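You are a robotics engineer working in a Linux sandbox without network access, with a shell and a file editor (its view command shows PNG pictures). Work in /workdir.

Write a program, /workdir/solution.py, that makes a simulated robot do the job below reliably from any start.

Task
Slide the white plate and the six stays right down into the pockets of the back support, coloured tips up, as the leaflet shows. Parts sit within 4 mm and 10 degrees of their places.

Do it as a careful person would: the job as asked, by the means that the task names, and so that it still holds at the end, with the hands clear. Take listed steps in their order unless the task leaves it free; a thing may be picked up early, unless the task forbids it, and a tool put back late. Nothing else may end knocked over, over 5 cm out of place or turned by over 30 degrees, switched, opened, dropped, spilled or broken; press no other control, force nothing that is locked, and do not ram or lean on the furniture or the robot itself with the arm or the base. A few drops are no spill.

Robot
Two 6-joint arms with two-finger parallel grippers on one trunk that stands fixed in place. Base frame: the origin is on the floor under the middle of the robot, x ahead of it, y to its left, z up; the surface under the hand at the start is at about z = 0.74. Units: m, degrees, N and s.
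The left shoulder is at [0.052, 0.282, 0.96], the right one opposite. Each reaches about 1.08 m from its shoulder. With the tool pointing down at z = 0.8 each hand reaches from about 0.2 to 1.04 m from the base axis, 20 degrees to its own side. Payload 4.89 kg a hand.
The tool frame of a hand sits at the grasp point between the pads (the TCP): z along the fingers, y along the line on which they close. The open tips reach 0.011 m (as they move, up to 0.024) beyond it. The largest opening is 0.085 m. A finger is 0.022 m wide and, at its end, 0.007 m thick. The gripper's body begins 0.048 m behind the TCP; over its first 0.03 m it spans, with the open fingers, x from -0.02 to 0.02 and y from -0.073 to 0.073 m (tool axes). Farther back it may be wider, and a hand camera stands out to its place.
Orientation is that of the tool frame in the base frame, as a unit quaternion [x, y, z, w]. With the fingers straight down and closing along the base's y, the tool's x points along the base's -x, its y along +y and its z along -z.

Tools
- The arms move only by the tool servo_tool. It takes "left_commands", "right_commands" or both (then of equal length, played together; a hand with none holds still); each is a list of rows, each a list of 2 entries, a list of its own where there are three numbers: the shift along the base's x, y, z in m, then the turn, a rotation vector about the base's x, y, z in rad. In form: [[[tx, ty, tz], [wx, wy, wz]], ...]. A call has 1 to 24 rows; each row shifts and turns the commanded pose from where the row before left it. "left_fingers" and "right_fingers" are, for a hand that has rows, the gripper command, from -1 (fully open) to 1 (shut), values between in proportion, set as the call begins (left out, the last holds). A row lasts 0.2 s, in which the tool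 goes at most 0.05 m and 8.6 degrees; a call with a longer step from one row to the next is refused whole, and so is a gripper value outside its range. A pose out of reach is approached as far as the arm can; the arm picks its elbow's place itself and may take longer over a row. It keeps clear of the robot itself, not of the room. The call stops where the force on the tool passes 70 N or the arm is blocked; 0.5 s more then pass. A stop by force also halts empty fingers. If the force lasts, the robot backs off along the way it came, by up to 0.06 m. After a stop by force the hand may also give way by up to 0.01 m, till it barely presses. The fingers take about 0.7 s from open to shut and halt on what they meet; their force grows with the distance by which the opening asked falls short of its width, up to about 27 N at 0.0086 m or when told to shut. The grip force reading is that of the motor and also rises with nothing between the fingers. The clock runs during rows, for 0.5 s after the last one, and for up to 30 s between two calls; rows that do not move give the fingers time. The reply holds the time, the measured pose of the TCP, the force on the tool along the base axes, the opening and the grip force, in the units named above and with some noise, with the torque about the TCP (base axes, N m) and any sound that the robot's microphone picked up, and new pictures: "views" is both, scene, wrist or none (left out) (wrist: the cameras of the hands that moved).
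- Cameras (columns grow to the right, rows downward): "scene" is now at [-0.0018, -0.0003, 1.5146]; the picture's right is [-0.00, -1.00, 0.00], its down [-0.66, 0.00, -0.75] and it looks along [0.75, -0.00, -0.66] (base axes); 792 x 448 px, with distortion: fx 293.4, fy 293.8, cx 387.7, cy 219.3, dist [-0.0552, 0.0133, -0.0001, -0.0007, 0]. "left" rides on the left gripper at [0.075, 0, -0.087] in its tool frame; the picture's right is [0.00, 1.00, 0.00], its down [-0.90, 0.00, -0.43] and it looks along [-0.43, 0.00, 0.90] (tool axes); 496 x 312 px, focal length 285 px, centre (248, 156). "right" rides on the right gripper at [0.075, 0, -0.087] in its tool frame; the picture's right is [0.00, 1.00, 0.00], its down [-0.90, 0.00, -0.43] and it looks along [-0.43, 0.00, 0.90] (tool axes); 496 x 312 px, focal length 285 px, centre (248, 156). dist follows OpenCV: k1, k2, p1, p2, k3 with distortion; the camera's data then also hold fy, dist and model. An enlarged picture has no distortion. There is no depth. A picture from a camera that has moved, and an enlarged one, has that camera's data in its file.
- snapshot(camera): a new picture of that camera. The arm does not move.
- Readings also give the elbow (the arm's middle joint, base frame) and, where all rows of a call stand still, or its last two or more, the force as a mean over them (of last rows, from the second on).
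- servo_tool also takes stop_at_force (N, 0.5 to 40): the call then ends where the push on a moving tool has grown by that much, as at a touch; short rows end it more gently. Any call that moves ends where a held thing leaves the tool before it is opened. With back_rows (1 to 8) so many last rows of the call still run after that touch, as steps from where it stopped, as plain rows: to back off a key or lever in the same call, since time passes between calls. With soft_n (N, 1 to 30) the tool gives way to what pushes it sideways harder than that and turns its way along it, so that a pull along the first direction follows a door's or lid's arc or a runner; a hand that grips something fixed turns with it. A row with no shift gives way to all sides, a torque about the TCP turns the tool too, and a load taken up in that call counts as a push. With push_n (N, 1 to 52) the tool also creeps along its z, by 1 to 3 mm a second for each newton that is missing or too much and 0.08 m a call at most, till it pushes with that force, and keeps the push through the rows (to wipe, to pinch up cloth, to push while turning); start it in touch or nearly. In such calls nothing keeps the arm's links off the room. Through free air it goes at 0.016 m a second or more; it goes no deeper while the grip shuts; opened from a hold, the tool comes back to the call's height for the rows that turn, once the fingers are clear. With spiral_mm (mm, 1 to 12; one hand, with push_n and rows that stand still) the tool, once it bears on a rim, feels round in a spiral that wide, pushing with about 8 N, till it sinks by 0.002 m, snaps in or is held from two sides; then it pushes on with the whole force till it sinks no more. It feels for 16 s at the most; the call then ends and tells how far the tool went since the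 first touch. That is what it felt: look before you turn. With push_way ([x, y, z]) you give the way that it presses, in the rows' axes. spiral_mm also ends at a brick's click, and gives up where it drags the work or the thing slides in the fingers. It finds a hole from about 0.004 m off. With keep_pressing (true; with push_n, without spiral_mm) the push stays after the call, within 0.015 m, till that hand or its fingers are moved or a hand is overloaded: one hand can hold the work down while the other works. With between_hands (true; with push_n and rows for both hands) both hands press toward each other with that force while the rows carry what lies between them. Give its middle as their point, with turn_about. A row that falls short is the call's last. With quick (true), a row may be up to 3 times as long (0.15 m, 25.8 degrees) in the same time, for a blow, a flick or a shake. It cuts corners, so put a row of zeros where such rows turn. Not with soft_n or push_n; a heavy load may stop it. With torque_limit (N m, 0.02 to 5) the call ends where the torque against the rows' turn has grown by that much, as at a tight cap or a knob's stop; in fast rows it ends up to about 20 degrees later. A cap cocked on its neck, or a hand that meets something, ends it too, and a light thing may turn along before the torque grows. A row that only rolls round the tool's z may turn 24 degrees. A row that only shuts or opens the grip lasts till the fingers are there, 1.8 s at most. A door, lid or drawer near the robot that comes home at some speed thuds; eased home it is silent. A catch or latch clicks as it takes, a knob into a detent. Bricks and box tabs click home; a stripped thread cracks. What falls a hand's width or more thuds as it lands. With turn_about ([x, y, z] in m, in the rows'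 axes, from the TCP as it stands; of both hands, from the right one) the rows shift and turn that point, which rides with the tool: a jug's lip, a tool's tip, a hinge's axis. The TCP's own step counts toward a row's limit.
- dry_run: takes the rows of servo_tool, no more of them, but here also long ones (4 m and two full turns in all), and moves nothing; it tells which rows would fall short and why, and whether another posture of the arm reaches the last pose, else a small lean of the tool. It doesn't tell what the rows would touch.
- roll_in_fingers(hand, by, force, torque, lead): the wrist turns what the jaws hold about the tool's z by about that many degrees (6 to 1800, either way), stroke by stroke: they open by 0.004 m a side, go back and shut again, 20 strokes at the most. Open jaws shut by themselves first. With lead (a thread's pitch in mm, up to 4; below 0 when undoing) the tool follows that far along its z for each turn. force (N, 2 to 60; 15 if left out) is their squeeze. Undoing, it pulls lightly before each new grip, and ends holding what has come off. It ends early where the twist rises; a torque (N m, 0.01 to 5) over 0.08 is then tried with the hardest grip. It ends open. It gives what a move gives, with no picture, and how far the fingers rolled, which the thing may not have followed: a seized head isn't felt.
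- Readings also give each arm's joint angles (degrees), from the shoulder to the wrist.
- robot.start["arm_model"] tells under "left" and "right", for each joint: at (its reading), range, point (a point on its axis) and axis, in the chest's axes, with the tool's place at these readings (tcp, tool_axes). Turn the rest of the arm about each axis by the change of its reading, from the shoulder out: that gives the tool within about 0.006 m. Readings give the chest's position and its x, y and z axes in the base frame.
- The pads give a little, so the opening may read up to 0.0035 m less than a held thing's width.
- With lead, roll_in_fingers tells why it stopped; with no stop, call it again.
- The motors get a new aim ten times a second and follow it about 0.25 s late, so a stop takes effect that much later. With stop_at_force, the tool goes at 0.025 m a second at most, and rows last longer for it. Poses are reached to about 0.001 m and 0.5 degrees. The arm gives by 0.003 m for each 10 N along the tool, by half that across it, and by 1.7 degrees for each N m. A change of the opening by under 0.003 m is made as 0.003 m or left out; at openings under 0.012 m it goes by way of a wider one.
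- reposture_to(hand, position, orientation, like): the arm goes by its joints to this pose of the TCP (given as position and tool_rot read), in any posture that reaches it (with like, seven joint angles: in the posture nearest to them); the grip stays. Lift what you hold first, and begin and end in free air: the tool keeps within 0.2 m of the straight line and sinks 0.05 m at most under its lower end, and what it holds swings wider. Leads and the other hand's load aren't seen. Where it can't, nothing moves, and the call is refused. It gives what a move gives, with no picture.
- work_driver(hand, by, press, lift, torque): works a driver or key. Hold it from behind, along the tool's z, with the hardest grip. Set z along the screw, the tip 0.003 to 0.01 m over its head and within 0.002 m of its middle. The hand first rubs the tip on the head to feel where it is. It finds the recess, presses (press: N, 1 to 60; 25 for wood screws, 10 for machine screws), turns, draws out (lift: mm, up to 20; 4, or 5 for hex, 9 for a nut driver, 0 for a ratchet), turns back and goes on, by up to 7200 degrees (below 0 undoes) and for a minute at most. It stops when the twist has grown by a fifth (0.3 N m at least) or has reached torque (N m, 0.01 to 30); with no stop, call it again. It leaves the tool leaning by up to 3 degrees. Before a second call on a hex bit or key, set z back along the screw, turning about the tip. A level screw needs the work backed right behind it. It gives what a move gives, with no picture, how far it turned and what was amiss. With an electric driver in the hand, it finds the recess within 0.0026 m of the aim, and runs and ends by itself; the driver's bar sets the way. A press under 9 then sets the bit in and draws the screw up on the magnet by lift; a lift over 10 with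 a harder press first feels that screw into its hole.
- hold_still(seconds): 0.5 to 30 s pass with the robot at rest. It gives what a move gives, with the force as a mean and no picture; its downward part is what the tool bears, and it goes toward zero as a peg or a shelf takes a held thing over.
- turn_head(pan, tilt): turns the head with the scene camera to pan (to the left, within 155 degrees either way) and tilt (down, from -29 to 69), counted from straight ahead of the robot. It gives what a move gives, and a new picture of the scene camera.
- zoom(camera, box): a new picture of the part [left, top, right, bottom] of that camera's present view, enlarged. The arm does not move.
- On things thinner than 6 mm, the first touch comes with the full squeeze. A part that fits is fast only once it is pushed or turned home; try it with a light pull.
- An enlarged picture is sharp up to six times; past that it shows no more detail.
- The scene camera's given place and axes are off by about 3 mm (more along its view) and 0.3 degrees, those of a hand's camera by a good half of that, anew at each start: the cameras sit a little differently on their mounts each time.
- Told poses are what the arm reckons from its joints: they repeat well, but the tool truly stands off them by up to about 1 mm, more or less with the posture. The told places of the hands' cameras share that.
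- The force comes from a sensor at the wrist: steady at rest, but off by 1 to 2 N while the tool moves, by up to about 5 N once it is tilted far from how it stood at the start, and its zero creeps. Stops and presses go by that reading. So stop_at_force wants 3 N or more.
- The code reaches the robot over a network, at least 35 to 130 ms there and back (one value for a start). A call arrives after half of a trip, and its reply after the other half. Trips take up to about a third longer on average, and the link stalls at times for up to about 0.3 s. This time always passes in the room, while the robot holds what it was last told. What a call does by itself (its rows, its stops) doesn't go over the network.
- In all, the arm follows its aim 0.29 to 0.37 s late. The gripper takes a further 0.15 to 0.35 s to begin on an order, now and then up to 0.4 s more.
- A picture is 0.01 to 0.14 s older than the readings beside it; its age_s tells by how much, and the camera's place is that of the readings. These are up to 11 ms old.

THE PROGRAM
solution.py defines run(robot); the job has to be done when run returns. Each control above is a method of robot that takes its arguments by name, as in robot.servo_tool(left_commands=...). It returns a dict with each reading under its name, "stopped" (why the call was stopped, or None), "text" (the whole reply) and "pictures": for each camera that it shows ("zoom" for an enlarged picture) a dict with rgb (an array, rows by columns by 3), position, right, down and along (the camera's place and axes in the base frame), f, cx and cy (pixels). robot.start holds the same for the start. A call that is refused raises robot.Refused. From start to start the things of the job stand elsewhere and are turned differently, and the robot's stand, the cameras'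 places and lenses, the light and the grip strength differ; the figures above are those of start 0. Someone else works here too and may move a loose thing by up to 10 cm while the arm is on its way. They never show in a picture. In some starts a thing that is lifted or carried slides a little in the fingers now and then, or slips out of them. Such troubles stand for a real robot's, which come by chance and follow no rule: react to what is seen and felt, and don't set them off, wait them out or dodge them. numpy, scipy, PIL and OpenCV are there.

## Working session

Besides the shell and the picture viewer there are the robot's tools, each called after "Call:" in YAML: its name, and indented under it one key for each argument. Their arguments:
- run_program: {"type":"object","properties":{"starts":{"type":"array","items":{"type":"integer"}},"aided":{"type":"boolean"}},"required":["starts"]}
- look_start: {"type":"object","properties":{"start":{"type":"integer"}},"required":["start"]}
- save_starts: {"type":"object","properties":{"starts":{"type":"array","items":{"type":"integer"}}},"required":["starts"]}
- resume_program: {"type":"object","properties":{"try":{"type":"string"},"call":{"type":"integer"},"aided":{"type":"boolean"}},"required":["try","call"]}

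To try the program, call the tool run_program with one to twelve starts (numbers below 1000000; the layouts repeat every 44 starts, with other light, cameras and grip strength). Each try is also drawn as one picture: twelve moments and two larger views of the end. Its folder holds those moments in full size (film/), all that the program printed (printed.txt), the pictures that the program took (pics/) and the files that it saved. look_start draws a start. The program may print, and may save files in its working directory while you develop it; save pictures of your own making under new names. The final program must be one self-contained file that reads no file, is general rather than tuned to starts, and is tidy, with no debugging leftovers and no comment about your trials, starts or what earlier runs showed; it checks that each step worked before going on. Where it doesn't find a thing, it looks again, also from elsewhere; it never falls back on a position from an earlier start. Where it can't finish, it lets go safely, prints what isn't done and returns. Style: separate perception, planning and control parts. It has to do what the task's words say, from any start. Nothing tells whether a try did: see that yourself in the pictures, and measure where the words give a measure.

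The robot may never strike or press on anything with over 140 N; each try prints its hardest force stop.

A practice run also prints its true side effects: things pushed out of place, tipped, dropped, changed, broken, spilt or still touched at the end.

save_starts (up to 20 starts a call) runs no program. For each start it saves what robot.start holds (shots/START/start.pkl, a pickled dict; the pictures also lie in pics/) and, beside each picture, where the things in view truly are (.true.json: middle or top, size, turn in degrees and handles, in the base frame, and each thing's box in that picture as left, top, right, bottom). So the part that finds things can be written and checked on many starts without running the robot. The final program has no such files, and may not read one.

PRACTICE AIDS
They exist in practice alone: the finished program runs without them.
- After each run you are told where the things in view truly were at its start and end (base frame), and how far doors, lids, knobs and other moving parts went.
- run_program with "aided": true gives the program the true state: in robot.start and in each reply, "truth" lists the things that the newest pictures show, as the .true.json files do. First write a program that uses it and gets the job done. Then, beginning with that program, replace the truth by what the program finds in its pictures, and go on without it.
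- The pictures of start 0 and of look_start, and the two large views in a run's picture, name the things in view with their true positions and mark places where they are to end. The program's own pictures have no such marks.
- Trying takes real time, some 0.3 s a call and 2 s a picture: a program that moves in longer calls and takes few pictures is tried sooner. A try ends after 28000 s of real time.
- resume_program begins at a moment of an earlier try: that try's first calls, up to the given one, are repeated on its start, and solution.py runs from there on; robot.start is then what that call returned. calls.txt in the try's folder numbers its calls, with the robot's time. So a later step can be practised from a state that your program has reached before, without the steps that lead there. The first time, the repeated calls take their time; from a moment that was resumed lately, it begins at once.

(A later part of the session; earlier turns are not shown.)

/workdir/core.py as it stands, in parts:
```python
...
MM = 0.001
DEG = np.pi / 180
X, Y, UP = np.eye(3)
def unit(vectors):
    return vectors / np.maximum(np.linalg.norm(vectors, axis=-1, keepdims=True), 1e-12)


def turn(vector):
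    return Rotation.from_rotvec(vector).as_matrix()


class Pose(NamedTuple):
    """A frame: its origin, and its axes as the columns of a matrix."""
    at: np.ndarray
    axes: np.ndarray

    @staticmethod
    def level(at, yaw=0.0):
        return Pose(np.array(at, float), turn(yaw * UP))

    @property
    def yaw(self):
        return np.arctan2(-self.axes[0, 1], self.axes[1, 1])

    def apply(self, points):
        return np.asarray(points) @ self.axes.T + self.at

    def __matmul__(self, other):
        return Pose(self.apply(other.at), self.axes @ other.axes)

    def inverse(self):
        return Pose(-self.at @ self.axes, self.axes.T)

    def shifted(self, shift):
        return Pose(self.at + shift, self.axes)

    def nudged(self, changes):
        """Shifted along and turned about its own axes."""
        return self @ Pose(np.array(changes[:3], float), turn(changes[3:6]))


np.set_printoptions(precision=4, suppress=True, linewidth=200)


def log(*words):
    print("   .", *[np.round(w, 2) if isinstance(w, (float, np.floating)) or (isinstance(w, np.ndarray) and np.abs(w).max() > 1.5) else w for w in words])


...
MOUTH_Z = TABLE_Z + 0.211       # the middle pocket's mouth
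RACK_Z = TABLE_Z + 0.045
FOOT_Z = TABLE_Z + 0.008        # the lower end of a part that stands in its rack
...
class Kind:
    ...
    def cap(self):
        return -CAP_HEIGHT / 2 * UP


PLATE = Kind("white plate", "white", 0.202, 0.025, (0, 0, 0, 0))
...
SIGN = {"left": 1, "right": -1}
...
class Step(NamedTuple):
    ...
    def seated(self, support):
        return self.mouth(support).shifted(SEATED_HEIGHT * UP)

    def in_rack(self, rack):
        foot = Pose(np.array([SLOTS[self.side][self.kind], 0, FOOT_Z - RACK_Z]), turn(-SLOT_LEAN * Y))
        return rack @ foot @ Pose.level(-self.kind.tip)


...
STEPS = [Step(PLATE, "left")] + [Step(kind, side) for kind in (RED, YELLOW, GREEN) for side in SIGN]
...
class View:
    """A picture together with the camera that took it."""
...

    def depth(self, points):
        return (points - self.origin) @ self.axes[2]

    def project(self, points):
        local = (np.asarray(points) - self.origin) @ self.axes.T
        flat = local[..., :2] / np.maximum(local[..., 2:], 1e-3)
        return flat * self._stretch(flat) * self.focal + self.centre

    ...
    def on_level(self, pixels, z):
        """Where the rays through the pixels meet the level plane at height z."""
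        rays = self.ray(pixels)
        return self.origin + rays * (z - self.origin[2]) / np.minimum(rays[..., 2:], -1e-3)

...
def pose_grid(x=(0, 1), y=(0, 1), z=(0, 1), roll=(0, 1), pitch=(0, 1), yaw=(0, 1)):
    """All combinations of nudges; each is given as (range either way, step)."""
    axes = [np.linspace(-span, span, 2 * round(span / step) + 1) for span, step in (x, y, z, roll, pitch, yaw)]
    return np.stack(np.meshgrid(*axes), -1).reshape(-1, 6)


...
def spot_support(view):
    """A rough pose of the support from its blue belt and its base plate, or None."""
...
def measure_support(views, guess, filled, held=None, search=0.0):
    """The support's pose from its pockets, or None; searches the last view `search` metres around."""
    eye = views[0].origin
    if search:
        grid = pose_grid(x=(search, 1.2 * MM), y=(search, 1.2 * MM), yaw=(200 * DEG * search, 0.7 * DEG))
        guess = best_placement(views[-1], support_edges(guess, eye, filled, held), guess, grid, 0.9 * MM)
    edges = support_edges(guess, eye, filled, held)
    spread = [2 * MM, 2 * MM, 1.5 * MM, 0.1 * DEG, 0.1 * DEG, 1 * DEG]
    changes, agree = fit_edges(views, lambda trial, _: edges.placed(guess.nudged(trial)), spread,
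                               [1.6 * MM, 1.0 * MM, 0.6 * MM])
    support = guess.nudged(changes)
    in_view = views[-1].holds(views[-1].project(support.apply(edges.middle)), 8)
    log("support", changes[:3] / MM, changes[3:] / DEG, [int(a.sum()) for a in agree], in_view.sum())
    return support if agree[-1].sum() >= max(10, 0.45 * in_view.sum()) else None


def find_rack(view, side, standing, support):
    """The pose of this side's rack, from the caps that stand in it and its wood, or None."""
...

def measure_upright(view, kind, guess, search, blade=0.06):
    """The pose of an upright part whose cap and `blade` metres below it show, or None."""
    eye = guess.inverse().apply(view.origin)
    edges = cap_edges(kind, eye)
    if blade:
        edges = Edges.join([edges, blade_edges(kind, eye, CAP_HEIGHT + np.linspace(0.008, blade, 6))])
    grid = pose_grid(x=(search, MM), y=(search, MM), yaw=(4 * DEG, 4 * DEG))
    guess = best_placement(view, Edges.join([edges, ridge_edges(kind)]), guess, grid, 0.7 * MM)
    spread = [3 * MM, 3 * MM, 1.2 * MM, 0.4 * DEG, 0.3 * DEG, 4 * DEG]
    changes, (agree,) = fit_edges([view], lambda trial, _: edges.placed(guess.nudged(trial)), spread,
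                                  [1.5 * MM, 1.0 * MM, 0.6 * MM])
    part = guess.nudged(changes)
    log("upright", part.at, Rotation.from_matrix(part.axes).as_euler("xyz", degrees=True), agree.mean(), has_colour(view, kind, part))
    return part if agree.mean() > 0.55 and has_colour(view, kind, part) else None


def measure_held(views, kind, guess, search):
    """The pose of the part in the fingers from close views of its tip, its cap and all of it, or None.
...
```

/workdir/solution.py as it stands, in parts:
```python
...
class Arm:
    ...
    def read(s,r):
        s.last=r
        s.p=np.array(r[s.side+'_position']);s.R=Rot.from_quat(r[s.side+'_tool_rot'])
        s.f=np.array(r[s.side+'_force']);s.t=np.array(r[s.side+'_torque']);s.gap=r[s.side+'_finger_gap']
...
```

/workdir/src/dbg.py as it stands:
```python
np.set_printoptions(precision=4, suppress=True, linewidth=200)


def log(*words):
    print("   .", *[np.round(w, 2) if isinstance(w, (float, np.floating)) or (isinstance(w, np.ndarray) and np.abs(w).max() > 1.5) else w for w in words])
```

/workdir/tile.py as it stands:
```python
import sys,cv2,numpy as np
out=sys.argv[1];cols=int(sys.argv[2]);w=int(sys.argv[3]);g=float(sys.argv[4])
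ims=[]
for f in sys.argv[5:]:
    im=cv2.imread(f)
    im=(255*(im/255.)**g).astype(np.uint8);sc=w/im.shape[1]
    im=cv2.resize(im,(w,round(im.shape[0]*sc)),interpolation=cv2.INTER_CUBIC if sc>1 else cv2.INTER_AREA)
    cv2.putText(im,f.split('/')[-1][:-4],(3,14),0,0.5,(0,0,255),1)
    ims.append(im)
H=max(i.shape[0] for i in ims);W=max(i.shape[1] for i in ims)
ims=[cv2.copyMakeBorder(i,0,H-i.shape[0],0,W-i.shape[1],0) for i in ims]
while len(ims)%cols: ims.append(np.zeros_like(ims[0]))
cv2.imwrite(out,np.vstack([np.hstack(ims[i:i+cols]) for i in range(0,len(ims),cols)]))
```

```bash
cd /workdir && python - <<'EOF'
s=open('src/p2_find.py').read()
s=s.replace('''    spread = [3 * MM, 3 * MM, 1.2 * MM, 0.4 * DEG, 0.3 * DEG, 4 * DEG]''','''    spread = [4 * MM, 3 * MM, 4 * MM, 0.4 * DEG, 0.3 * DEG, 4 * DEG]''')
s=s.replace('''def measure_upright(view, kind, guess, search, blade=0.06):''','''def at_height(view, pose, z):
    """The pose slid along its line of sight to a known height, which is surer than its seen size."""
    return Pose(view.on_level(view.project(pose.at), z), pose.axes)


def measure_upright(view, kind, guess, search, blade=0.06):''')
s=s.replace('''        grid = pose_grid(x=(search, 1.2 * MM), y=(search, 1.2 * MM), yaw=(200 * DEG * search, 0.7 * DEG))''','''        grid = pose_grid(x=(search, 1.2 * MM), y=(search, 1.2 * MM), z=(4 * MM, 4 * MM), yaw=(2 * DEG, 0.7 * DEG))''')
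s=s.replace("spread = [2 * MM, 2 * MM, 1.5 * MM, 0.1 * DEG, 0.1 * DEG, 1 * DEG]","spread = [3 * MM, 3 * MM, 3 * MM, 0.1 * DEG, 0.1 * DEG, 1 * DEG]")
open('src/p2_find.py','w').write(s)
EOF
cat > src/p3_plan.py <<'EOF'
# ======================================================================================
# Planning: tool poses, and whether an arm reaches them
#
# A part is held by the two edges of its cap with the tool leaning forward, so that the
# hand's camera sees the whole blade and the pocket under its tip.
# ======================================================================================

TOOL_DOWN = np.diag([-1.0, 1.0, -1.0])
FINGER_REACH = 0.024            # from the TCP to the tips of nearly shut fingers
GRIP_DEPTH = 0.010              # from the TCP to the middle of a held cap
STAND_OFF = 0.075               # from where a part is looked at before it is taken
CARRY_Z = MOUTH_Z + 0.04        # a carried tip clears everything at this height
RELEASE_HEIGHT = 0.016          # above its seat, a part's cap is as low as the fingers can follow
LEANS = np.array([16, 19, 22]) * DEG


class Kinematics:
    """One arm's joints, for telling which poses it reaches without stretching out."""
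    JOINTS = [0, 1, 3, 4, 5, 6]

    def __init__(self, start, side):
        model = start["arm_model"][side]
        chest = Pose(np.array(start["chest position"]), np.array(start["chest axes"]).T)
        self.home = np.radians(model["at"])[self.JOINTS]
        self.limits = np.radians(model["range"])[self.JOINTS] + np.array([10, -10]) * DEG
        self.points = chest.apply(model["point"])[self.JOINTS]
        self.axes = unit(np.array(model["axis"])[self.JOINTS] @ chest.axes.T)
        self.tool = chest @ Pose(np.array(model["tcp"]), np.array(model["tool_axes"]).T)

    def forward(self, angles):
        """The tool's pose, and each joint's point and axis."""
        link, points, axes = Pose.level([0, 0, 0]), [], []
        for point, axis, matrix in zip(self.points, self.axes, turn(self.axes * (angles - self.home)[:, None])):
            points.append(link.apply(point))
            axes.append(link.axes @ axis)
            link = link @ Pose(point - matrix @ point, matrix)
        return link @ self.tool, np.array(points), np.array(axes)

    def solve(self, goal, angles):
        """Joint angles near the given ones that put the tool at the goal, or None."""
        for _ in range(60):
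            tool, points, axes = self.forward(angles)
            miss = np.r_[goal.at - tool.at, 0.3 * turn_between(tool, goal)]
            if np.linalg.norm(miss) < 0.5 * MM:
                return angles
            slopes = np.vstack([np.cross(axes, tool.at - points).T, 0.3 * axes.T])
            change = slopes.T @ np.linalg.solve(slopes @ slopes.T + 1e-4 * np.eye(6), miss)
            angles = np.clip(angles + change * min(1, 0.4 / np.abs(change).max()), *self.limits.T)
        return None

    def reaches(self, *poses):
        """Whether the arm can go through these poses, one after the other."""
        angles = self.home
        for pose in poses:
            angles = self.solve(pose, angles)
            if angles is None:
                return False
        return True


def tool_pose(at, yaw=0.0, lean=0.0):
    return Pose(np.array(at, float), turn(yaw * UP) @ turn(-lean * Y) @ TOOL_DOWN)


def parked(side):
    """Where a hand waits, clear of the work and of the head's view."""
    return tool_pose([0.40, SIGN[side] * 0.38, 1.27])


def backed_off(tool, distance):
    return tool.shifted(-distance * tool.axes[:, 2])


def grip_pose(kind, part, lean):
    """The tool on the part's cap."""
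    return part @ backed_off(tool_pose(kind.cap, lean=lean), GRIP_DEPTH)


def with_tip_at(kind, tip, yaw, tilt=0.0):
    """The pose of a part by its lower end; `tilt` brings its cap toward the robot."""
    return Pose(np.array(tip, float), turn(yaw * UP) @ turn(-tilt * Y)) @ Pose.level(-kind.tip)


def over_mouth(kind, mouth, height, before=0.0):
    """The pose of an upright part with its tip over a pocket's mouth, or a little before it."""
    return with_tip_at(kind, mouth.apply([-before, 0, height]), mouth.yaw)


def plan_lift(kinematics, kind, part, lean):
    """Tool poses that draw a part out of its slot and up to carrying height, or None."""
    grip, tip = grip_pose(kind, part, lean), part.apply(kind.tip)
    free = grip.shifted((RACK_Z - FOOT_Z + 0.012) * unit(UP + part.axes[:, 2]))
    for tilt in np.array([2, 12, 22, 32]) * DEG:
        high = grip_pose(kind, with_tip_at(kind, [*tip[:2], CARRY_Z], part.yaw, tilt), lean)
        if kinematics.reaches(backed_off(grip, STAND_OFF), grip, free, *between(free, high, 3)):
            return free, high
    return None


def choose_lean(kinematics, kind, part):
    """The least lean of the tool at which the arm can take this part out of its rack, or None."""
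    return next((lean for lean in LEANS if plan_lift(kinematics, kind, part, lean)), None)


def carry_route(step, support):
    """Poses of a part on its way round the front of the support to just before its pocket."""
    mouth = step.mouth(support)
    corner = support.apply([-0.03, SIGN[step.side] * 0.19, CARRY_Z - MOUTH_Z])
    return [with_tip_at(step.kind, corner, mouth.yaw), over_mouth(step.kind, mouth, 0.035, before=0.03)]


def between(first, last, count):
    """Evenly spaced poses from after the first up to the last."""
    shift, spin = last.at - first.at, turn_between(first, last)
    return [Pose(first.at + share * shift, turn(share * spin) @ first.axes) for share in np.arange(1, count + 1) / count]


EOF
cat > src/p4_control.py <<'EOF'
# ======================================================================================
# Control: cameras and hands
# ======================================================================================

FULL_GAP = 0.085
STILL = [[0.0, 0.0, 0.0], [0.0, 0.0, 0.0]]


class Setback(Exception):
    """A step did not go as it should."""


class Camera:
    def __init__(self, robot, name):
        self.robot, self.name = robot, name

    def snapshot(self):
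        return View(self.robot.snapshot(camera=self.name)["pictures"][self.name])

    def zoom(self, whole, point, width):
        """An enlarged picture, `width` metres wide around a point of the camera's whole view."""
        size = np.array([whole.width, whole.height])
        half = size / 2 * np.clip(width * whole.focal[0] / whole.depth(point) / whole.width, 1 / 6, 1)
        middle = np.clip(whole.project(point), half, size - half)
        box = [int(value) for value in np.r_[middle - half, middle + half]]
        return View(self.robot.zoom(camera=self.name, box=box)["pictures"]["zoom"])


class Hand:
    """One arm with its gripper and camera."""

    def __init__(self, robot, side):
        self.robot, self.side = robot, side
        self.camera = Camera(robot, side)
        self.kinematics = Kinematics(robot.start, side)
        self._read(robot.start)
        self.mount = View(robot.start["pictures"][side]).pose.inverse() @ self.pose

    def _read(self, reply):
        self.pose = Pose(np.array(reply[f"{self.side}_position"], float),
                         Rotation.from_quat(reply[f"{self.side}_tool_rot"]).as_matrix())
        self.gap = reply[f"{self.side}_finger_gap"]
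        self.force = np.array(reply[f"{self.side}_force"], float)

    def _servo(self, rows, **options):
        """Plays the rows; gives the reason if they were cut short."""
        for first in range(0, len(rows), 24):
            reply = self.robot.servo_tool(**{f"{self.side}_commands": rows[first:first + 24]}, **options)
            self._read(reply)
            if reply["stopped"]:
                log("stopped", reply["stopped"], self.pose.at, self.force, self.gap)
                return reply["stopped"]
        return None

    def look(self):
        """The camera's whole view; it also tells the tool's pose more finely than the readings."""
        view = self.camera.snapshot()
        self.pose = view.pose @ self.mount
        return view

    def move(self, *goals, pace=0.04):
        """Goes through the poses in straight lines, `pace` metres a row."""
        rows, here = [], self.pose
        for goal in goals:
            shift, spin = goal.at - here.at, turn_between(here, goal)
            count = int(max(np.linalg.norm(shift) / pace, np.linalg.norm(spin) / (7 * DEG))) + 1
            rows += [[(shift / count).tolist(), (spin / count).tolist()]] * count
            here = goal
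        stopped = self._servo(rows + [STILL])
        if stopped:
            raise Setback(f"the {self.side} arm stopped: {stopped}")

    def feel(self, *shifts, force, pace=0.005):
        """Makes the shifts slowly, without turning; tells whether a touch ended them."""
        rows = []
        for shift in shifts:
            count = int(np.linalg.norm(shift) / pace) + 1
            rows += [[(shift / count).tolist(), STILL[1]]] * count
        return bool(self._servo(rows, stop_at_force=force))

    def shift(self, shift, pace=0.02):
        """A straight move that leaves the tool's orientation exactly as it is."""
        self.move(self.pose.shifted(shift), pace=pace)

    def open_to(self, gap):
        self._servo([STILL] * 5, **{f"{self.side}_fingers": float(np.clip(1 - 2 * gap / FULL_GAP, -1, 1))})

    def holds(self, kind):
        return abs(self.gap - (2 * kind.half_width - MM)) < 3 * MM

    def park(self):
        self.move(parked(self.side))


EOF
cat > src/p5_job.py <<'EOF'
# ======================================================================================
# The job
# ======================================================================================

class Job:
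    def __init__(self, robot):
        self.robot = robot
        self.hands = {side: Hand(robot, side) for side in SIGN}
        self.head = Camera(robot, "scene")
        self.support = None
        self.done = []

    def overview(self):
        whole = self.head.snapshot()
        return self.head.zoom(whole, np.array([0.78, 0.04, 0.84]), 1.25)

    def find_support(self):
        rough = spot_support(self.overview())
        close = self.head.zoom(self.head.snapshot(), rough.apply([0.04, 0, -0.1]), 0.5)
        found = measure_support([close], rough, self.done, search=0.01)
        self.support = Pose.level(at_height(close, found, MOUTH_Z).at, found.yaw)

    def sight_in_rack(self, hand, kind, guess, search):
        view = hand.camera.zoom(hand.look(), guess.apply([0, 0, -0.02]), 0.14)
        part = measure_upright(view, kind, guess, search)
        if part is None:
            raise Setback(f"the {kind.name} is not where it was")
        return part, at_height(view, part, guess.at[2])

    def fetch(self, step, hand):
        kind = step.kind
        standing = [other for other in STEPS if other.side == step.side and other not in self.done]
        rack = find_rack(self.overview(), step.side, standing, self.support)
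        if rack is None:
            raise Setback("no rack")
        part = step.in_rack(rack)
        lean = choose_lean(hand.kinematics, kind, part)
        log("lean", lean / DEG)
        hand.open_to(2 * kind.half_width + 0.026)
        ready = backed_off(grip_pose(kind, part, lean), STAND_OFF)
        hand.move(ready.shifted(max(0.02, 1.07 - ready.at[2]) * UP), ready)
        _, part = self.sight_in_rack(hand, kind, part, 0.018)
        hand.move(backed_off(grip_pose(kind, part, lean), 0.04))
        _, part = self.sight_in_rack(hand, kind, part, 0.005)
        if hand.feel(grip_pose(kind, part, lean).at - hand.pose.at, force=4):
            raise Setback("touched")
        seen, part = self.sight_in_rack(hand, kind, part, 0.005)
        log("grip error", grip_pose(kind, part, lean).inverse().apply(hand.pose.at) / MM)
        load = hand.pose.inverse() @ seen
        hand.open_to(0)
        log("gap", hand.gap, hand.force)
        if not hand.holds(kind):
            raise Setback("missed")
        free, high = plan_lift(hand.kinematics, kind, part, lean)
        hand.shift(free.at - grip_pose(kind, part, lean).at, pace=0.01)
        hand.move(high, pace=0.03)
        return load

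    def sight_over_pocket(self, step, hand, load, support, search):
        kind, whole = step.kind, hand.look()
        guess = hand.pose @ load
        tip_view = hand.camera.zoom(whole, guess.apply(kind.tip), 0.085)
        cap_view = hand.camera.zoom(whole, guess.apply([0, 0, -0.025]), 0.09)
        part = measure_held([tip_view, cap_view, whole], kind, guess, search)
        if part is None:
            raise Setback("held part not seen")
        wide = hand.camera.zoom(whole, step.mouth(support).at, 0.25)
        support = measure_support([tip_view, wide], support, self.done, (kind, part), 0.01 * search)
        if support is None:
            raise Setback("support not seen")
        rel = step.mouth(support).inverse() @ part
        log("tip", rel.apply(kind.tip) / MM, Rotation.from_matrix(rel.axes).as_rotvec() / DEG, "z", support.at[2], "load", (hand.pose.inverse() @ part).at / MM)
        return hand.pose.inverse() @ part, support

    def insert(self, step, hand, load):
        kind = step.kind
        hand.move(*[part @ load.inverse() for part in carry_route(step, self.support)], pace=0.03)
        load, support = self.sight_over_pocket(step, hand, load, self.support, True)
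        hand.move(over_mouth(kind, step.mouth(support), 0.014) @ load.inverse(), pace=0.01)
        load, support = self.sight_over_pocket(step, hand, load, support, False)
        hand.shift(step.mouth(support).at + 0.004 * UP - (hand.pose @ load).apply(kind.tip), pace=0.005)
        load, support = self.sight_over_pocket(step, hand, load, support, False)
        part = hand.pose @ load
        if hand.feel(step.mouth(support).at + 0.0015 * UP - part.apply(kind.tip), np.zeros(3), -0.014 * UP, force=4, pace=0.002):
            self.sight_over_pocket(step, hand, load, support, False)
            raise Setback("on the rim")
        log("entered", hand.force)
        way = (hand.pose @ load).at[2] - step.seated(support).at[2] - RELEASE_HEIGHT
        if hand.feel(-way * part.axes[:, 2], force=10):
            raise Setback("stuck")
        log("down", hand.force)
        top = (hand.pose @ load).at
        hand.open_to(2 * kind.half_width + 0.008)
        hand.shift(0.05 * UP)
        hand.open_to(0)
        seat = step.seated(self.support)
        hand.move(tool_pose([*top[:2], seat.at[2] + FINGER_REACH + RELEASE_HEIGHT + 0.008], seat.yaw))
        touched = hand.feel(-(RELEASE_HEIGHT + 0.014) * UP, force=5, pace=0.003)
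        log("press", touched, (hand.pose.at[2] - FINGER_REACH - seat.at[2]) / MM, hand.force)
        hand.shift(0.06 * UP)


def run(robot):
    job = Job(robot)
    for hand in job.hands.values():
        hand.park()
    job.find_support()
    for step in STEPS:
        log("=====", str(step))
        hand = job.hands[step.side]
        job.insert(step, hand, job.fetch(step, hand))
        hand.park()
        job.done.append(step)
    job.overview()
EOF
python - <<'EOF'
s=open('/workdir/src/p0_head.py').read()
s=s.replace('''        return self @ Pose(np.array(changes[:3], float), turn(changes[3:6]))
''','''        return self @ Pose(np.array(changes[:3], float), turn(changes[3:6]))


def turn_between(first, last):
    """The rotation vector, in the base frame, from one pose to another."""
    return Rotation.from_matrix(last.axes @ first.axes.T).as_rotvec()
''')
open('/workdir/src/p0_head.py','w').write(s)
s=open('/workdir/src/p1_core.py').read()
s=s.replace('''    def depth(self, points):''','''    @property
    def pose(self):
        return Pose(self.origin, self.axes.T)

    def depth(self, points):''')
open('/workdir/src/p1_core.py','w').write(s)
EOF
cat > build.sh <<'EOF'
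#!/bin/sh
cd /workdir
cat src/p0_head.py src/dbg.py src/p0b_model.py src/p1_core.py src/p2_*.py src/p3_plan.py src/p4_control.py src/p5_job.py > solution.py
cp solution.py core.py
python -c "import core"
EOF
chmod +x build.sh; ./build.sh; python - <<'EOF'
import sys;sys.path.insert(0,'/workdir')
from core import *
import pickle,json
for s in range(20):
    st=pickle.load(open(f'/workdir/shots/{s}/start.pkl','rb'));th=json.load(open(f'/workdir/shots/{s}/pics/000_scene.true.json'))['things']
    K=Kinematics(st,'left');t=th[0]
    P=Pose.level(t['centre'],(t['yaw']+90)*DEG)@Pose(np.zeros(3),turn(-2*DEG*Y))@Pose.level(-PLATE.tip/2)
    l=choose_lean(K,PLATE,P)
    print(s,P.at,l and l/DEG, l and np.degrees(np.arccos(-plan_lift(K,PLATE,P,l)[1].axes[2,2])))
EOF
```

```text
0 [0.8677 0.2811 0.9499] 16.0 17.999999999999968
1 [0.8785 0.2882 0.9499] 16.0 17.999999999999968
2 [0.7855 0.2438 0.9499] 16.0 17.999999999999986
3 [0.8165 0.3865 0.9499] 16.0 17.999999999999986
4 [0.7476 0.2971 0.9499] 16.0 17.999999999999968
5 [0.928  0.2901 0.9499] 16.0 27.999999999999996
6 [0.7306 0.3869 0.9499] 16.0 17.999999999999968
7 [0.7265 0.3566 0.9499] 16.0 17.999999999999968
8 [0.9035 0.3237 0.9499] 16.0 17.999999999999925
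9 [0.7365 0.2224 0.9499] 16.0 17.999999999999968
10 [0.9795 0.2598 0.9499] 16.0 27.999999999999996
11 [0.8515 0.2487 0.9499] 16.0 17.999999999999925
12 [0.8005 0.3714 0.9499] 16.0 17.999999999999986
13 [0.7916 0.3483 0.9499] 16.0 17.999999999999986
14 [0.8526 0.311  0.9499] 16.0 17.999999999999925
15 [0.8596 0.4531 0.9499] 16.0 17.999999999999986
16 [0.9575 0.2717 0.9499] 16.0 27.999999999999968
17 [0.7335 0.2808 0.9499] 16.0 17.999999999999986
18 [0.9846 0.318  0.9499] 16.0 27.999999999999996
19 [0.8695 0.3613 0.9499] 16.0 17.999999999999925
```

Call:
run_program:
  starts: [0]

```text
start 0: the program ran to its end; ended at 363 s after 284 calls; force stops 0; side effects: none; picture: runs/013_start0/film.png
truly, at the start (base frame, m): lumbar plate middle [0.871, 0.28, 0.849], turned -109.0 degrees; red tipped stay middle [0.773, 0.313, 0.842], turned -109.0 degrees; red tipped stay middle [0.79, -0.307, 0.842], turned -119.0 degrees; yellow tipped stay middle [0.724, 0.329, 0.829], turned -109.0 degrees; yellow tipped stay middle [0.745, -0.282, 0.829], turned -119.0 degrees; green tipped stay middle [0.7, -0.256, 0.815], turned -119.0 degrees; green tipped stay middle [0.823, 0.296, 0.815], turned -109.0 degrees
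truly, at the end (base frame, m): lumbar plate middle [0.66, -0.001, 0.871], turned -90.0 degrees; red tipped stay middle [0.666, 0.053, 0.868], turned -105.0 degrees; red tipped stay middle [0.667, -0.053, 0.868], turned -75.0 degrees; yellow tipped stay middle [0.682, 0.09, 0.865], turned -118.0 degrees; yellow tipped stay middle [0.681, -0.09, 0.865], turned -62.0 degrees; green tipped stay middle [0.706, -0.122, 0.862], turned -48.0 degrees; green tipped stay middle [0.706, 0.122, 0.863], turned -135.0 degrees
7648  0.4077 -0.7003]
   . gap 0.02 [ 0.1  0.  -0.1]
   . held [-0.882  -0.135   0.7769] [ 0.4101 -0.4786 -0.1913] [1. 1. 1.]
   . support [-0.718   0.4183  1.2962] [-0.0036 -0.0426 -1.0265] [10, 26] 28
   . tip [-27.27  -3.09  34.48] [-0.0138  0.3167 -0.5674] z 0.95 load [-2.69 -1.56 -0.12]
   . held [-0.0632 -0.0222 -0.1215] [-0.0003  0.0317 -0.2143] [1. 1. 1.]
   . support [ 0.077   0.0568 -0.2462] [-0.0202 -0.0365  0.0137] [20, 35] 41
   . tip [-0.67  0.05 14.3 ] [ 0.2779  0.2155 -0.3201] z 0.95 load [-2.59 -1.58 -0.02]
   . held [ 0.359   0.0397 -0.1786] [-0.0671  0.0864  0.0602] [1. 1. 1.]
   . support [ 0.0971 -0.2486 -0.0514] [ 0.0017 -0.0552  0.0247] [15, 32] 37
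   . tip [0.07 0.71 4.04] [ 0.1779  0.3269 -0.2762] z 0.95 load [-2.88 -1.54  0.25]
   . entered [ 0.3 -0.2  0.2]
   . down [-0.2 -0.5 -0.5]
   . stopped stopped in row 11 (left hand): the force on the tool changed by as much as was asked; the commanded pose now lies on the row's line, as far along as the tool got [0.7051 0.1203 0.9542] [0.6 0.3 1.5] 0.0
   . press True -0.2 [0.6 0.3 1.5]
   . ===== right green stay
   . rack right 1.14 (array([ 0.7494, -0.289 ,  0.785 ]), np.float64(-28.5))
   . lean 16.0
   . upright [ 0.7011 -0.2558  0.8817] [  0.17  -2.06 -28.86] 1.0 True
   . upright [ 0.7004 -0.2553  0.8825] [ -0.03  -2.   -29.05] 1.0 True
   . upright [ 0.7007 -0.2555  0.8825] [ -0.01  -1.88 -29.24] 1.0 True
   . grip error [ 0.4575  0.4563 -0.4036]
   . gap 0.02 [-0.4  0.3  1. ]
   . held [-0.8971  0.3348  0.5835] [-0.3413 -0.1966  0.3612] [1. 1. 1.]
   . support [ 0.63  2.93 -3.02] [ 0.0081 -0.0369  0.3214] [6, 23] 25
   . tip [-35.46  -2.85  35.3 ] [ 0.2115  0.3668 -0.1764] z 0.95 load [-3.04  0.85  0.57]
   . held [ 0.8013 -0.06   -0.3635] [0.0858 0.2369 0.0872] [1. 1. 1.]
   . support [ 0.0561  0.271  -0.5704] [ 0.0536 -0.0206  0.025 ] [20, 36] 42
   . tip [-0.11 -0.44 13.6 ] [-0.0633  0.2994 -0.1233] z 0.95 load [-3.7   0.78  1.15]
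   . held [ 0.3647 -0.1322 -0.3766] [ 0.0847  0.0823 -0.1057] [1. 1. 1.]
   . support [-0.2045 -0.0313  0.0272] [ 0.0416 -0.0214  0.0483] [15, 33] 37
   . tip [-0.02 -0.4   3.95] [ 0.0032  0.4374 -0.2788] z 0.95 load [-3.94  0.64  1.61]
   . entered [ 0.3  0.1 -0.1]
   . down [-0.4 -0.6  0.1]
   . stopped stopped in row 11 (right hand): the force on the tool changed by as much as was asked; the commanded pose now lies on the row's line, as far along as the tool got [ 0.706  -0.1207  0.9541] [-0.3 -0.2  1.6] 0.0
   . press True -0.3 [-0.3 -0.2  1.6]
```

View /workdir/runs/013_start0/film.png

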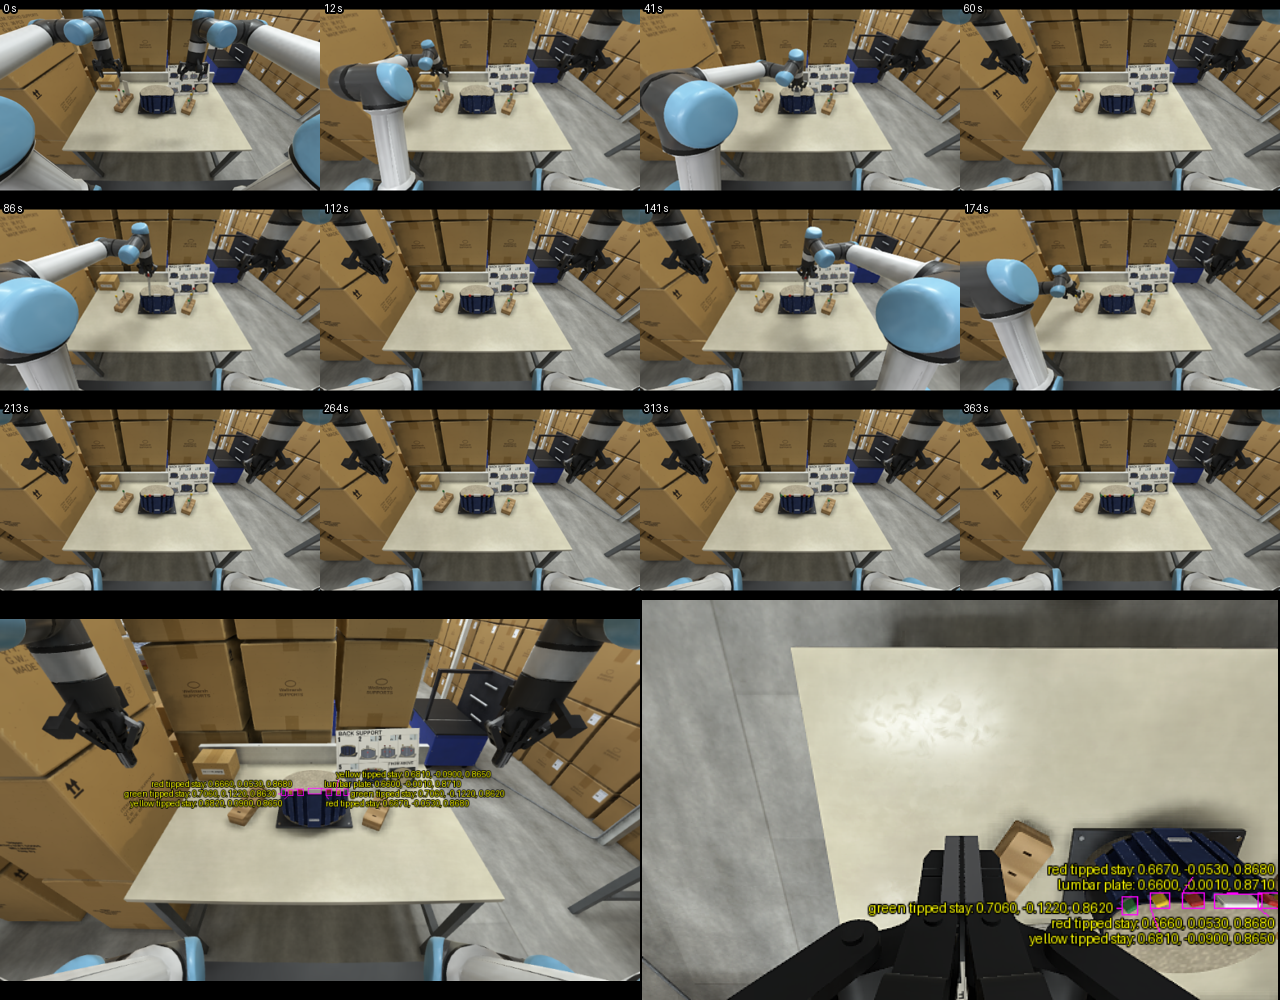

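```bash
cd /workdir && cut -c1-150 runs/013_start0/printed.txt | grep -v stopped | head -100
```

```text
   . support [ 2.87  0.39 -2.54] [-0.1127  0.0081 -0.2344] [128] 128
   . ===== white plate
   . rack left 1.48 (array([0.8027, 0.2965, 0.785 ]), np.float64(-19.5))
   . lean 16.0
   . upright [0.8685 0.2786 0.9502] [  0.08  -1.86 -18.75] 0.85 True
   . upright [0.8685 0.2786 0.9503] [  0.08  -1.83 -18.29] 0.85 True
   . upright [0.8684 0.2785 0.9508] [  0.06  -1.77 -18.75] 0.88 True
   . grip error [ 0.2642 -0.5972 -0.1571]
   . gap 0.05 [ 0.1 -0.1 -0.2]
   . held [ 8.18 -2.11 -5.07] [0.59 2.   0.42] [1.     0.5    0.8571]
   . support [-0.3972  0.1509  1.1264] [ 0.1087 -0.0765 -0.2504] [12, 88] 96
   . tip [-28.73  -3.66  36.51] [0.2715 0.0633 0.1113] z 0.95 load [-2.75 -1.52 -2.75]
   . held [ 1.89 -0.43 -0.09] [ 0.1485  0.5312 -0.0775] [1.  0.5 1. ]
   . support [ 0.0875 -0.069  -0.3715] [-0.0128  0.035  -0.0077] [33, 90] 90
   . tip [-0.63 -0.46 14.31] [-0.0499  0.6495  0.0247] z 0.95 load [-4.54 -1.94 -2.11]
   . held [ 1.3484 -0.4103  0.9519] [0.1226 0.475  0.1023] [1.     0.5    0.8929]
   . support [ 0.1143  0.1485 -0.0103] [-0.0264 -0.0879 -0.0403] [30, 88] 88
   . tip [-0.06  0.69  5.38] [0.1294 1.2141 0.1423] z 0.95 load [-6.11 -2.35 -2.62]
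   . entered [ 0.6  0.3 -0.4]
   . down [10.1 -0.5  3.8]
   . press True -0.1 [0.3 0.5 1.7]
   . ===== left red stay
   . rack left 1.55 (array([0.8025, 0.2966, 0.785 ]), np.float64(-19.5))
   . lean 16.0
   . upright [0.7718 0.3111 0.9349] [  0.1   -1.74 -18.66] 1.0 True
   . upright [0.7719 0.3111 0.935 ] [  0.03  -1.74 -18.51] 1.0 True
   . upright [0.7714 0.3114 0.9359] [  0.12  -1.59 -18.4 ] 1.0 True
   . grip error [ 0.4159  0.1987 -0.4677]
   . gap 0.02 [ 0.1 -0.3 -0.3]
   . held [-0.9572 -0.2726  0.6197] [ 0.2403 -0.4453 -0.1862] [1. 1. 1.]
   . support [-0.3073  0.4131  0.7711] [ 0.1175 -0.1152 -0.2654] [21, 81] 84
   . tip [-28.29  -4.86  34.88] [-0.1266 -0.043  -0.6532] z 0.95 load [-2.36 -1.46 -0.08]
   . held [-0.0357 -0.0708 -0.1154] [0.0006 0.0134 0.0551] [1.     1.     0.9643]
   . support [ 0.0818 -0.3966 -0.0567] [-0.0127 -0.029  -0.0018] [26, 77] 78
   . tip [-0.04  0.27 13.97] [-0.1101  0.0094 -0.104 ] z 0.95 load [-2.29 -1.53  0.02]
   . held [ 0.1499  0.0184 -0.0105] [-0.0183  0.0435  0.0533] [1. 1. 1.]
   . support [-0.0723  0.0049  0.0177] [-0.0092 -0.0132  0.0084] [23, 75] 76
   . tip [0.01 0.21 4.13] [-0.1113  0.0758 -0.0374] z 0.95 load [-2.43 -1.51  0.07]
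   . entered [ 0.1 -0.2 -0.2]
   . down [ 0.5 -0.3 -0.7]
   . press True -0.4 [0.6 0.3 0.5]
   . ===== right red stay
   . rack right 1.54 (array([ 0.7482, -0.2892,  0.785 ]), np.float64(-28.5))
   . lean 16.0
   . upright [ 0.7906 -0.3055  0.9346] [  0.03  -1.87 -29.03] 1.0 True
   . upright [ 0.7902 -0.3052  0.9353] [  0.03  -1.75 -29.35] 1.0 True
   . upright [ 0.7902 -0.3054  0.9354] [  0.04  -1.64 -28.75] 1.0 True
   . grip error [-0.3358  0.5606 -1.1866]
   . gap 0.02 [-0.8  0.6  1.3]
   . held [-0.3656  0.2718  0.4666] [-0.3817  0.038  -0.1296] [1. 1. 1.]
   . support [ 0.0806  0.799  -0.0953] [-0.0145 -0.1168 -0.3875] [24, 64] 65
   . tip [-31.55  -5.03  35.42] [-0.0939 -0.0376 -0.613 ] z 0.95 load [-2.78  0.72  1.73]
   . held [-0.0034  0.0212 -0.0347] [ 0.0056 -0.0243 -0.0129] [1.     1.     0.9643]
   . support [-0.0184  0.2318 -0.2462] [ 0.0014 -0.0594  0.0059] [31, 65] 70
   . tip [-0.32 -0.96 14.15] [-0.0762  0.1184  0.3767] z 0.95 load [-2.77  0.74  1.77]
   . held [ 0.1134  0.1102 -0.036 ] [-0.0213  0.0254 -0.0374] [1.     1.     0.9643]
   . support [-0.1537 -0.0848  0.1362] [ 0.0181 -0.0388 -0.0238] [25, 62] 68
   . tip [-0.03 -0.05  4.47] [-0.1107  0.1969  0.3385] z 0.95 load [-2.87  0.85  1.83]
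   . entered [-0.2 -0.4  0. ]
   . down [-0.3 -0.3  0.2]
   . press True 0.2 [-0.3 -0.1  1.7]
   . ===== left yellow stay
   . rack left 1.36 (array([0.8024, 0.2965, 0.785 ]), np.float64(-19.5))
   . lean 16.0
   . upright [0.7223 0.328  0.91  ] [  0.07  -1.85 -18.36] 1.0 True
   . upright [0.7229 0.3277 0.91  ] [  0.11  -1.7  -18.29] 1.0 True
   . upright [0.7226 0.3276 0.9101] [  0.19  -1.53 -18.19] 1.0 True
   . grip error [ 0.3583 -0.1404  0.419 ]
   . gap 0.02 [ 0.4 -0.1 -0.2]
   . held [-2.96 -0.62  1.61] [ 0.4152 -0.9274 -0.3008] [1. 1. 1.]
   . support [ 2.08 -1.07 -3.01] [ 0.0125 -0.1054  0.3335] [25, 45] 48
   . tip [-27.08  -3.92  34.71] [ 0.2231 -0.3159 -0.513 ] z 0.95 load [-2.19 -1.47 -1.14]
   . held [0.276  0.024  0.0178] [-0.0539  0.0481  0.0617] [1.     1.     0.9643]
   . support [ 0.0229 -0.1993 -0.1723] [ 0.062  -0.1018  0.0758] [27, 52] 54
   . tip [-0.47  0.82 13.77] [-0.1797  0.3496 -0.0005] z 0.95 load [-2.46 -1.45 -1.09]
   . held [-0.0337 -0.1081 -0.0946] [0.0414 0.035  0.0771] [1.     1.     0.9643]
   . support [-0.0234  0.212  -0.0769] [-0.0216 -0.0538 -0.0033] [23, 50] 52
   . tip [ 0.19 -0.08  4.16] [-0.1294  0.4451  0.0688] z 0.95 load [-2.4  -1.55 -1.  ]
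   . entered [ 0.5 -0.2 -0.9]
   . down [0.7 0.1 0.4]
   . press True -0.1 [0.4 0.2 1.7]
   . ===== right yellow stay
   . rack right 1.34 (array([ 0.7483, -0.2891,  0.785 ]), np.float64(-28.5))
   . lean 16.0
   . upright [ 0.7458 -0.2807  0.9086] [  0.04  -1.84 -29.38] 1.0 True
   . upright [ 0.7459 -0.2807  0.9088] [  0.02  -1.63 -29.45] 1.0 True
   . upright [ 0.7458 -0.2806  0.9093] [  0.02  -1.52 -28.41] 1.0 True
   . grip error [-0.0356  0.05   -0.1508]
   . gap 0.02 [-0.9  1.   1.2]
   . held [-0.887   0.7769  0.4902] [-0.3041 -0.1222 -0.3936] [1. 1. 1.]
   . support [-0.4709 -0.3843  0.6482] [ 0.0074 -0.0541  0.4016] [24, 44] 44
   . tip [-32.74  -4.6   34.99] [-0.0544 -0.3094 -0.9291] z 0.95 load [-2.77  0.75  0.7 ]
   . held [ 0.2839  0.0048 -0.2688] [-0.0158  0.0354 -0.189 ] [1. 1. 1.]
   . support [-0.0438  0.0501 -0.4497] [ 0.0394 -0.087  -0.039 ] [33, 55] 56
   . tip [ 0.7  -1.24 14.12] [-0.0517 -0.0395 -0.1316] z 0.95 load [-2.97  0.75  1.04]
   . held [ 0.1279 -0.0032  0.0548] [ 0.007   0.0595 -0.184 ] [1. 1. 1.]
   . support [ 0.1054 -0.2096  0.1379] [ 0.0695 -0.02   -0.0149] [24, 49] 51
   . tip [-0.08  0.16  3.88] [-0.101   0.1061 -0.3242] z 0.95 load [-3.11  0.75  1.02]
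   . entered [-0.5 -0.6 -0.1]
   . down [ 0.4 -0.6  0.4]
```

```bash
cd /workdir && ls runs/013_start0/pics/*.png | sed 's/.*\///' | tr '\n' ' '; P=runs/013_start0/pics; python tile.py v/a.png 4 480 0.8 $(ls $P/*.png | sed -n '14,27p') $(ls $P/*.png | tail -14 | head -10)
```

```text
000_left.png 000_right.png 000_scene.png 003_scene.png 004_zoom.png 005_scene.png 006_zoom.png 007_scene.png 008_zoom.png 012_left.png 013_zoom.png 015_left.png 016_zoom.png 018_left.png 019_zoom.png 026_left.png 027_zoom.png 028_zoom.png 029_zoom.png 031_left.png 032_zoom.png 033_zoom.png 034_zoom.png 037_left.png 038_zoom.png 039_zoom.png 040_zoom.png 055_scene.png 056_zoom.png 060_left.png 061_zoom.png 063_left.png 064_zoom.png 066_left.png 067_zoom.png 074_left.png 075_zoom.png 076_zoom.png 077_zoom.png 079_left.png 080_zoom.png 081_zoom.png 082_zoom.png 084_left.png 085_zoom.png 086_zoom.png 088_zoom.png 102_scene.png 103_zoom.png 107_right.png 108_zoom.png 110_right.png 111_zoom.png 113_right.png 114_zoom.png 121_right.png 122_zoom.png 123_zoom.png 124_zoom.png 126_right.png 127_zoom.png 128_zoom.png 129_zoom.png 131_right.png 132_zoom.png 133_zoom.png 134_zoom.png 148_scene.png 149_zoom.png 152_left.png 153_zoom.png 155_left.png 156_zoom.png 159_left.png 160_zoom.png 166_left.png 167_zoom.png 168_zoom.png 169_zoom.png 171_left.png 172_zoom.png 173_zoom.png 174_zoom.png 176_left.png 177_zoom.png 178_zoom.png 179_zoom.png 191_scene.png 192_zoom.png 195_right.png 196_zoom.png 198_right.png 199_zoom.png 201_right.png 202_zoom.png 208_right.png 209_zoom.png 210_zoom.png 211_zoom.png 213_right.png 214_zoom.png 215_zoom.png 216_zoom.png 219_right.png 220_zoom.png 221_zoom.png 222_zoom.png 233_scene.png 234_zoom.png 237_left.png 238_zoom.png 240_left.png 241_zoom.png 243_left.png 244_zoom.png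 250_left.png 251_zoom.png 252_zoom.png 253_zoom.png 255_left.png 256_zoom.png 257_zoom.png 258_zoom.png 260_left.png 261_zoom.png 262_zoom.png 263_zoom.png 275_scene.png 276_zoom.png 279_right.png 280_zoom.png 282_right.png 283_zoom.png 285_right.png 286_zoom.png 292_right.png 293_zoom.png 294_zoom.png 295_zoom.png 297_right.png 298_zoom.png 299_zoom.png 300_zoom.png 302_right.png 303_zoom.png 304_zoom.png 305_zoom.png 316_scene.png 317_zoom.png 
```

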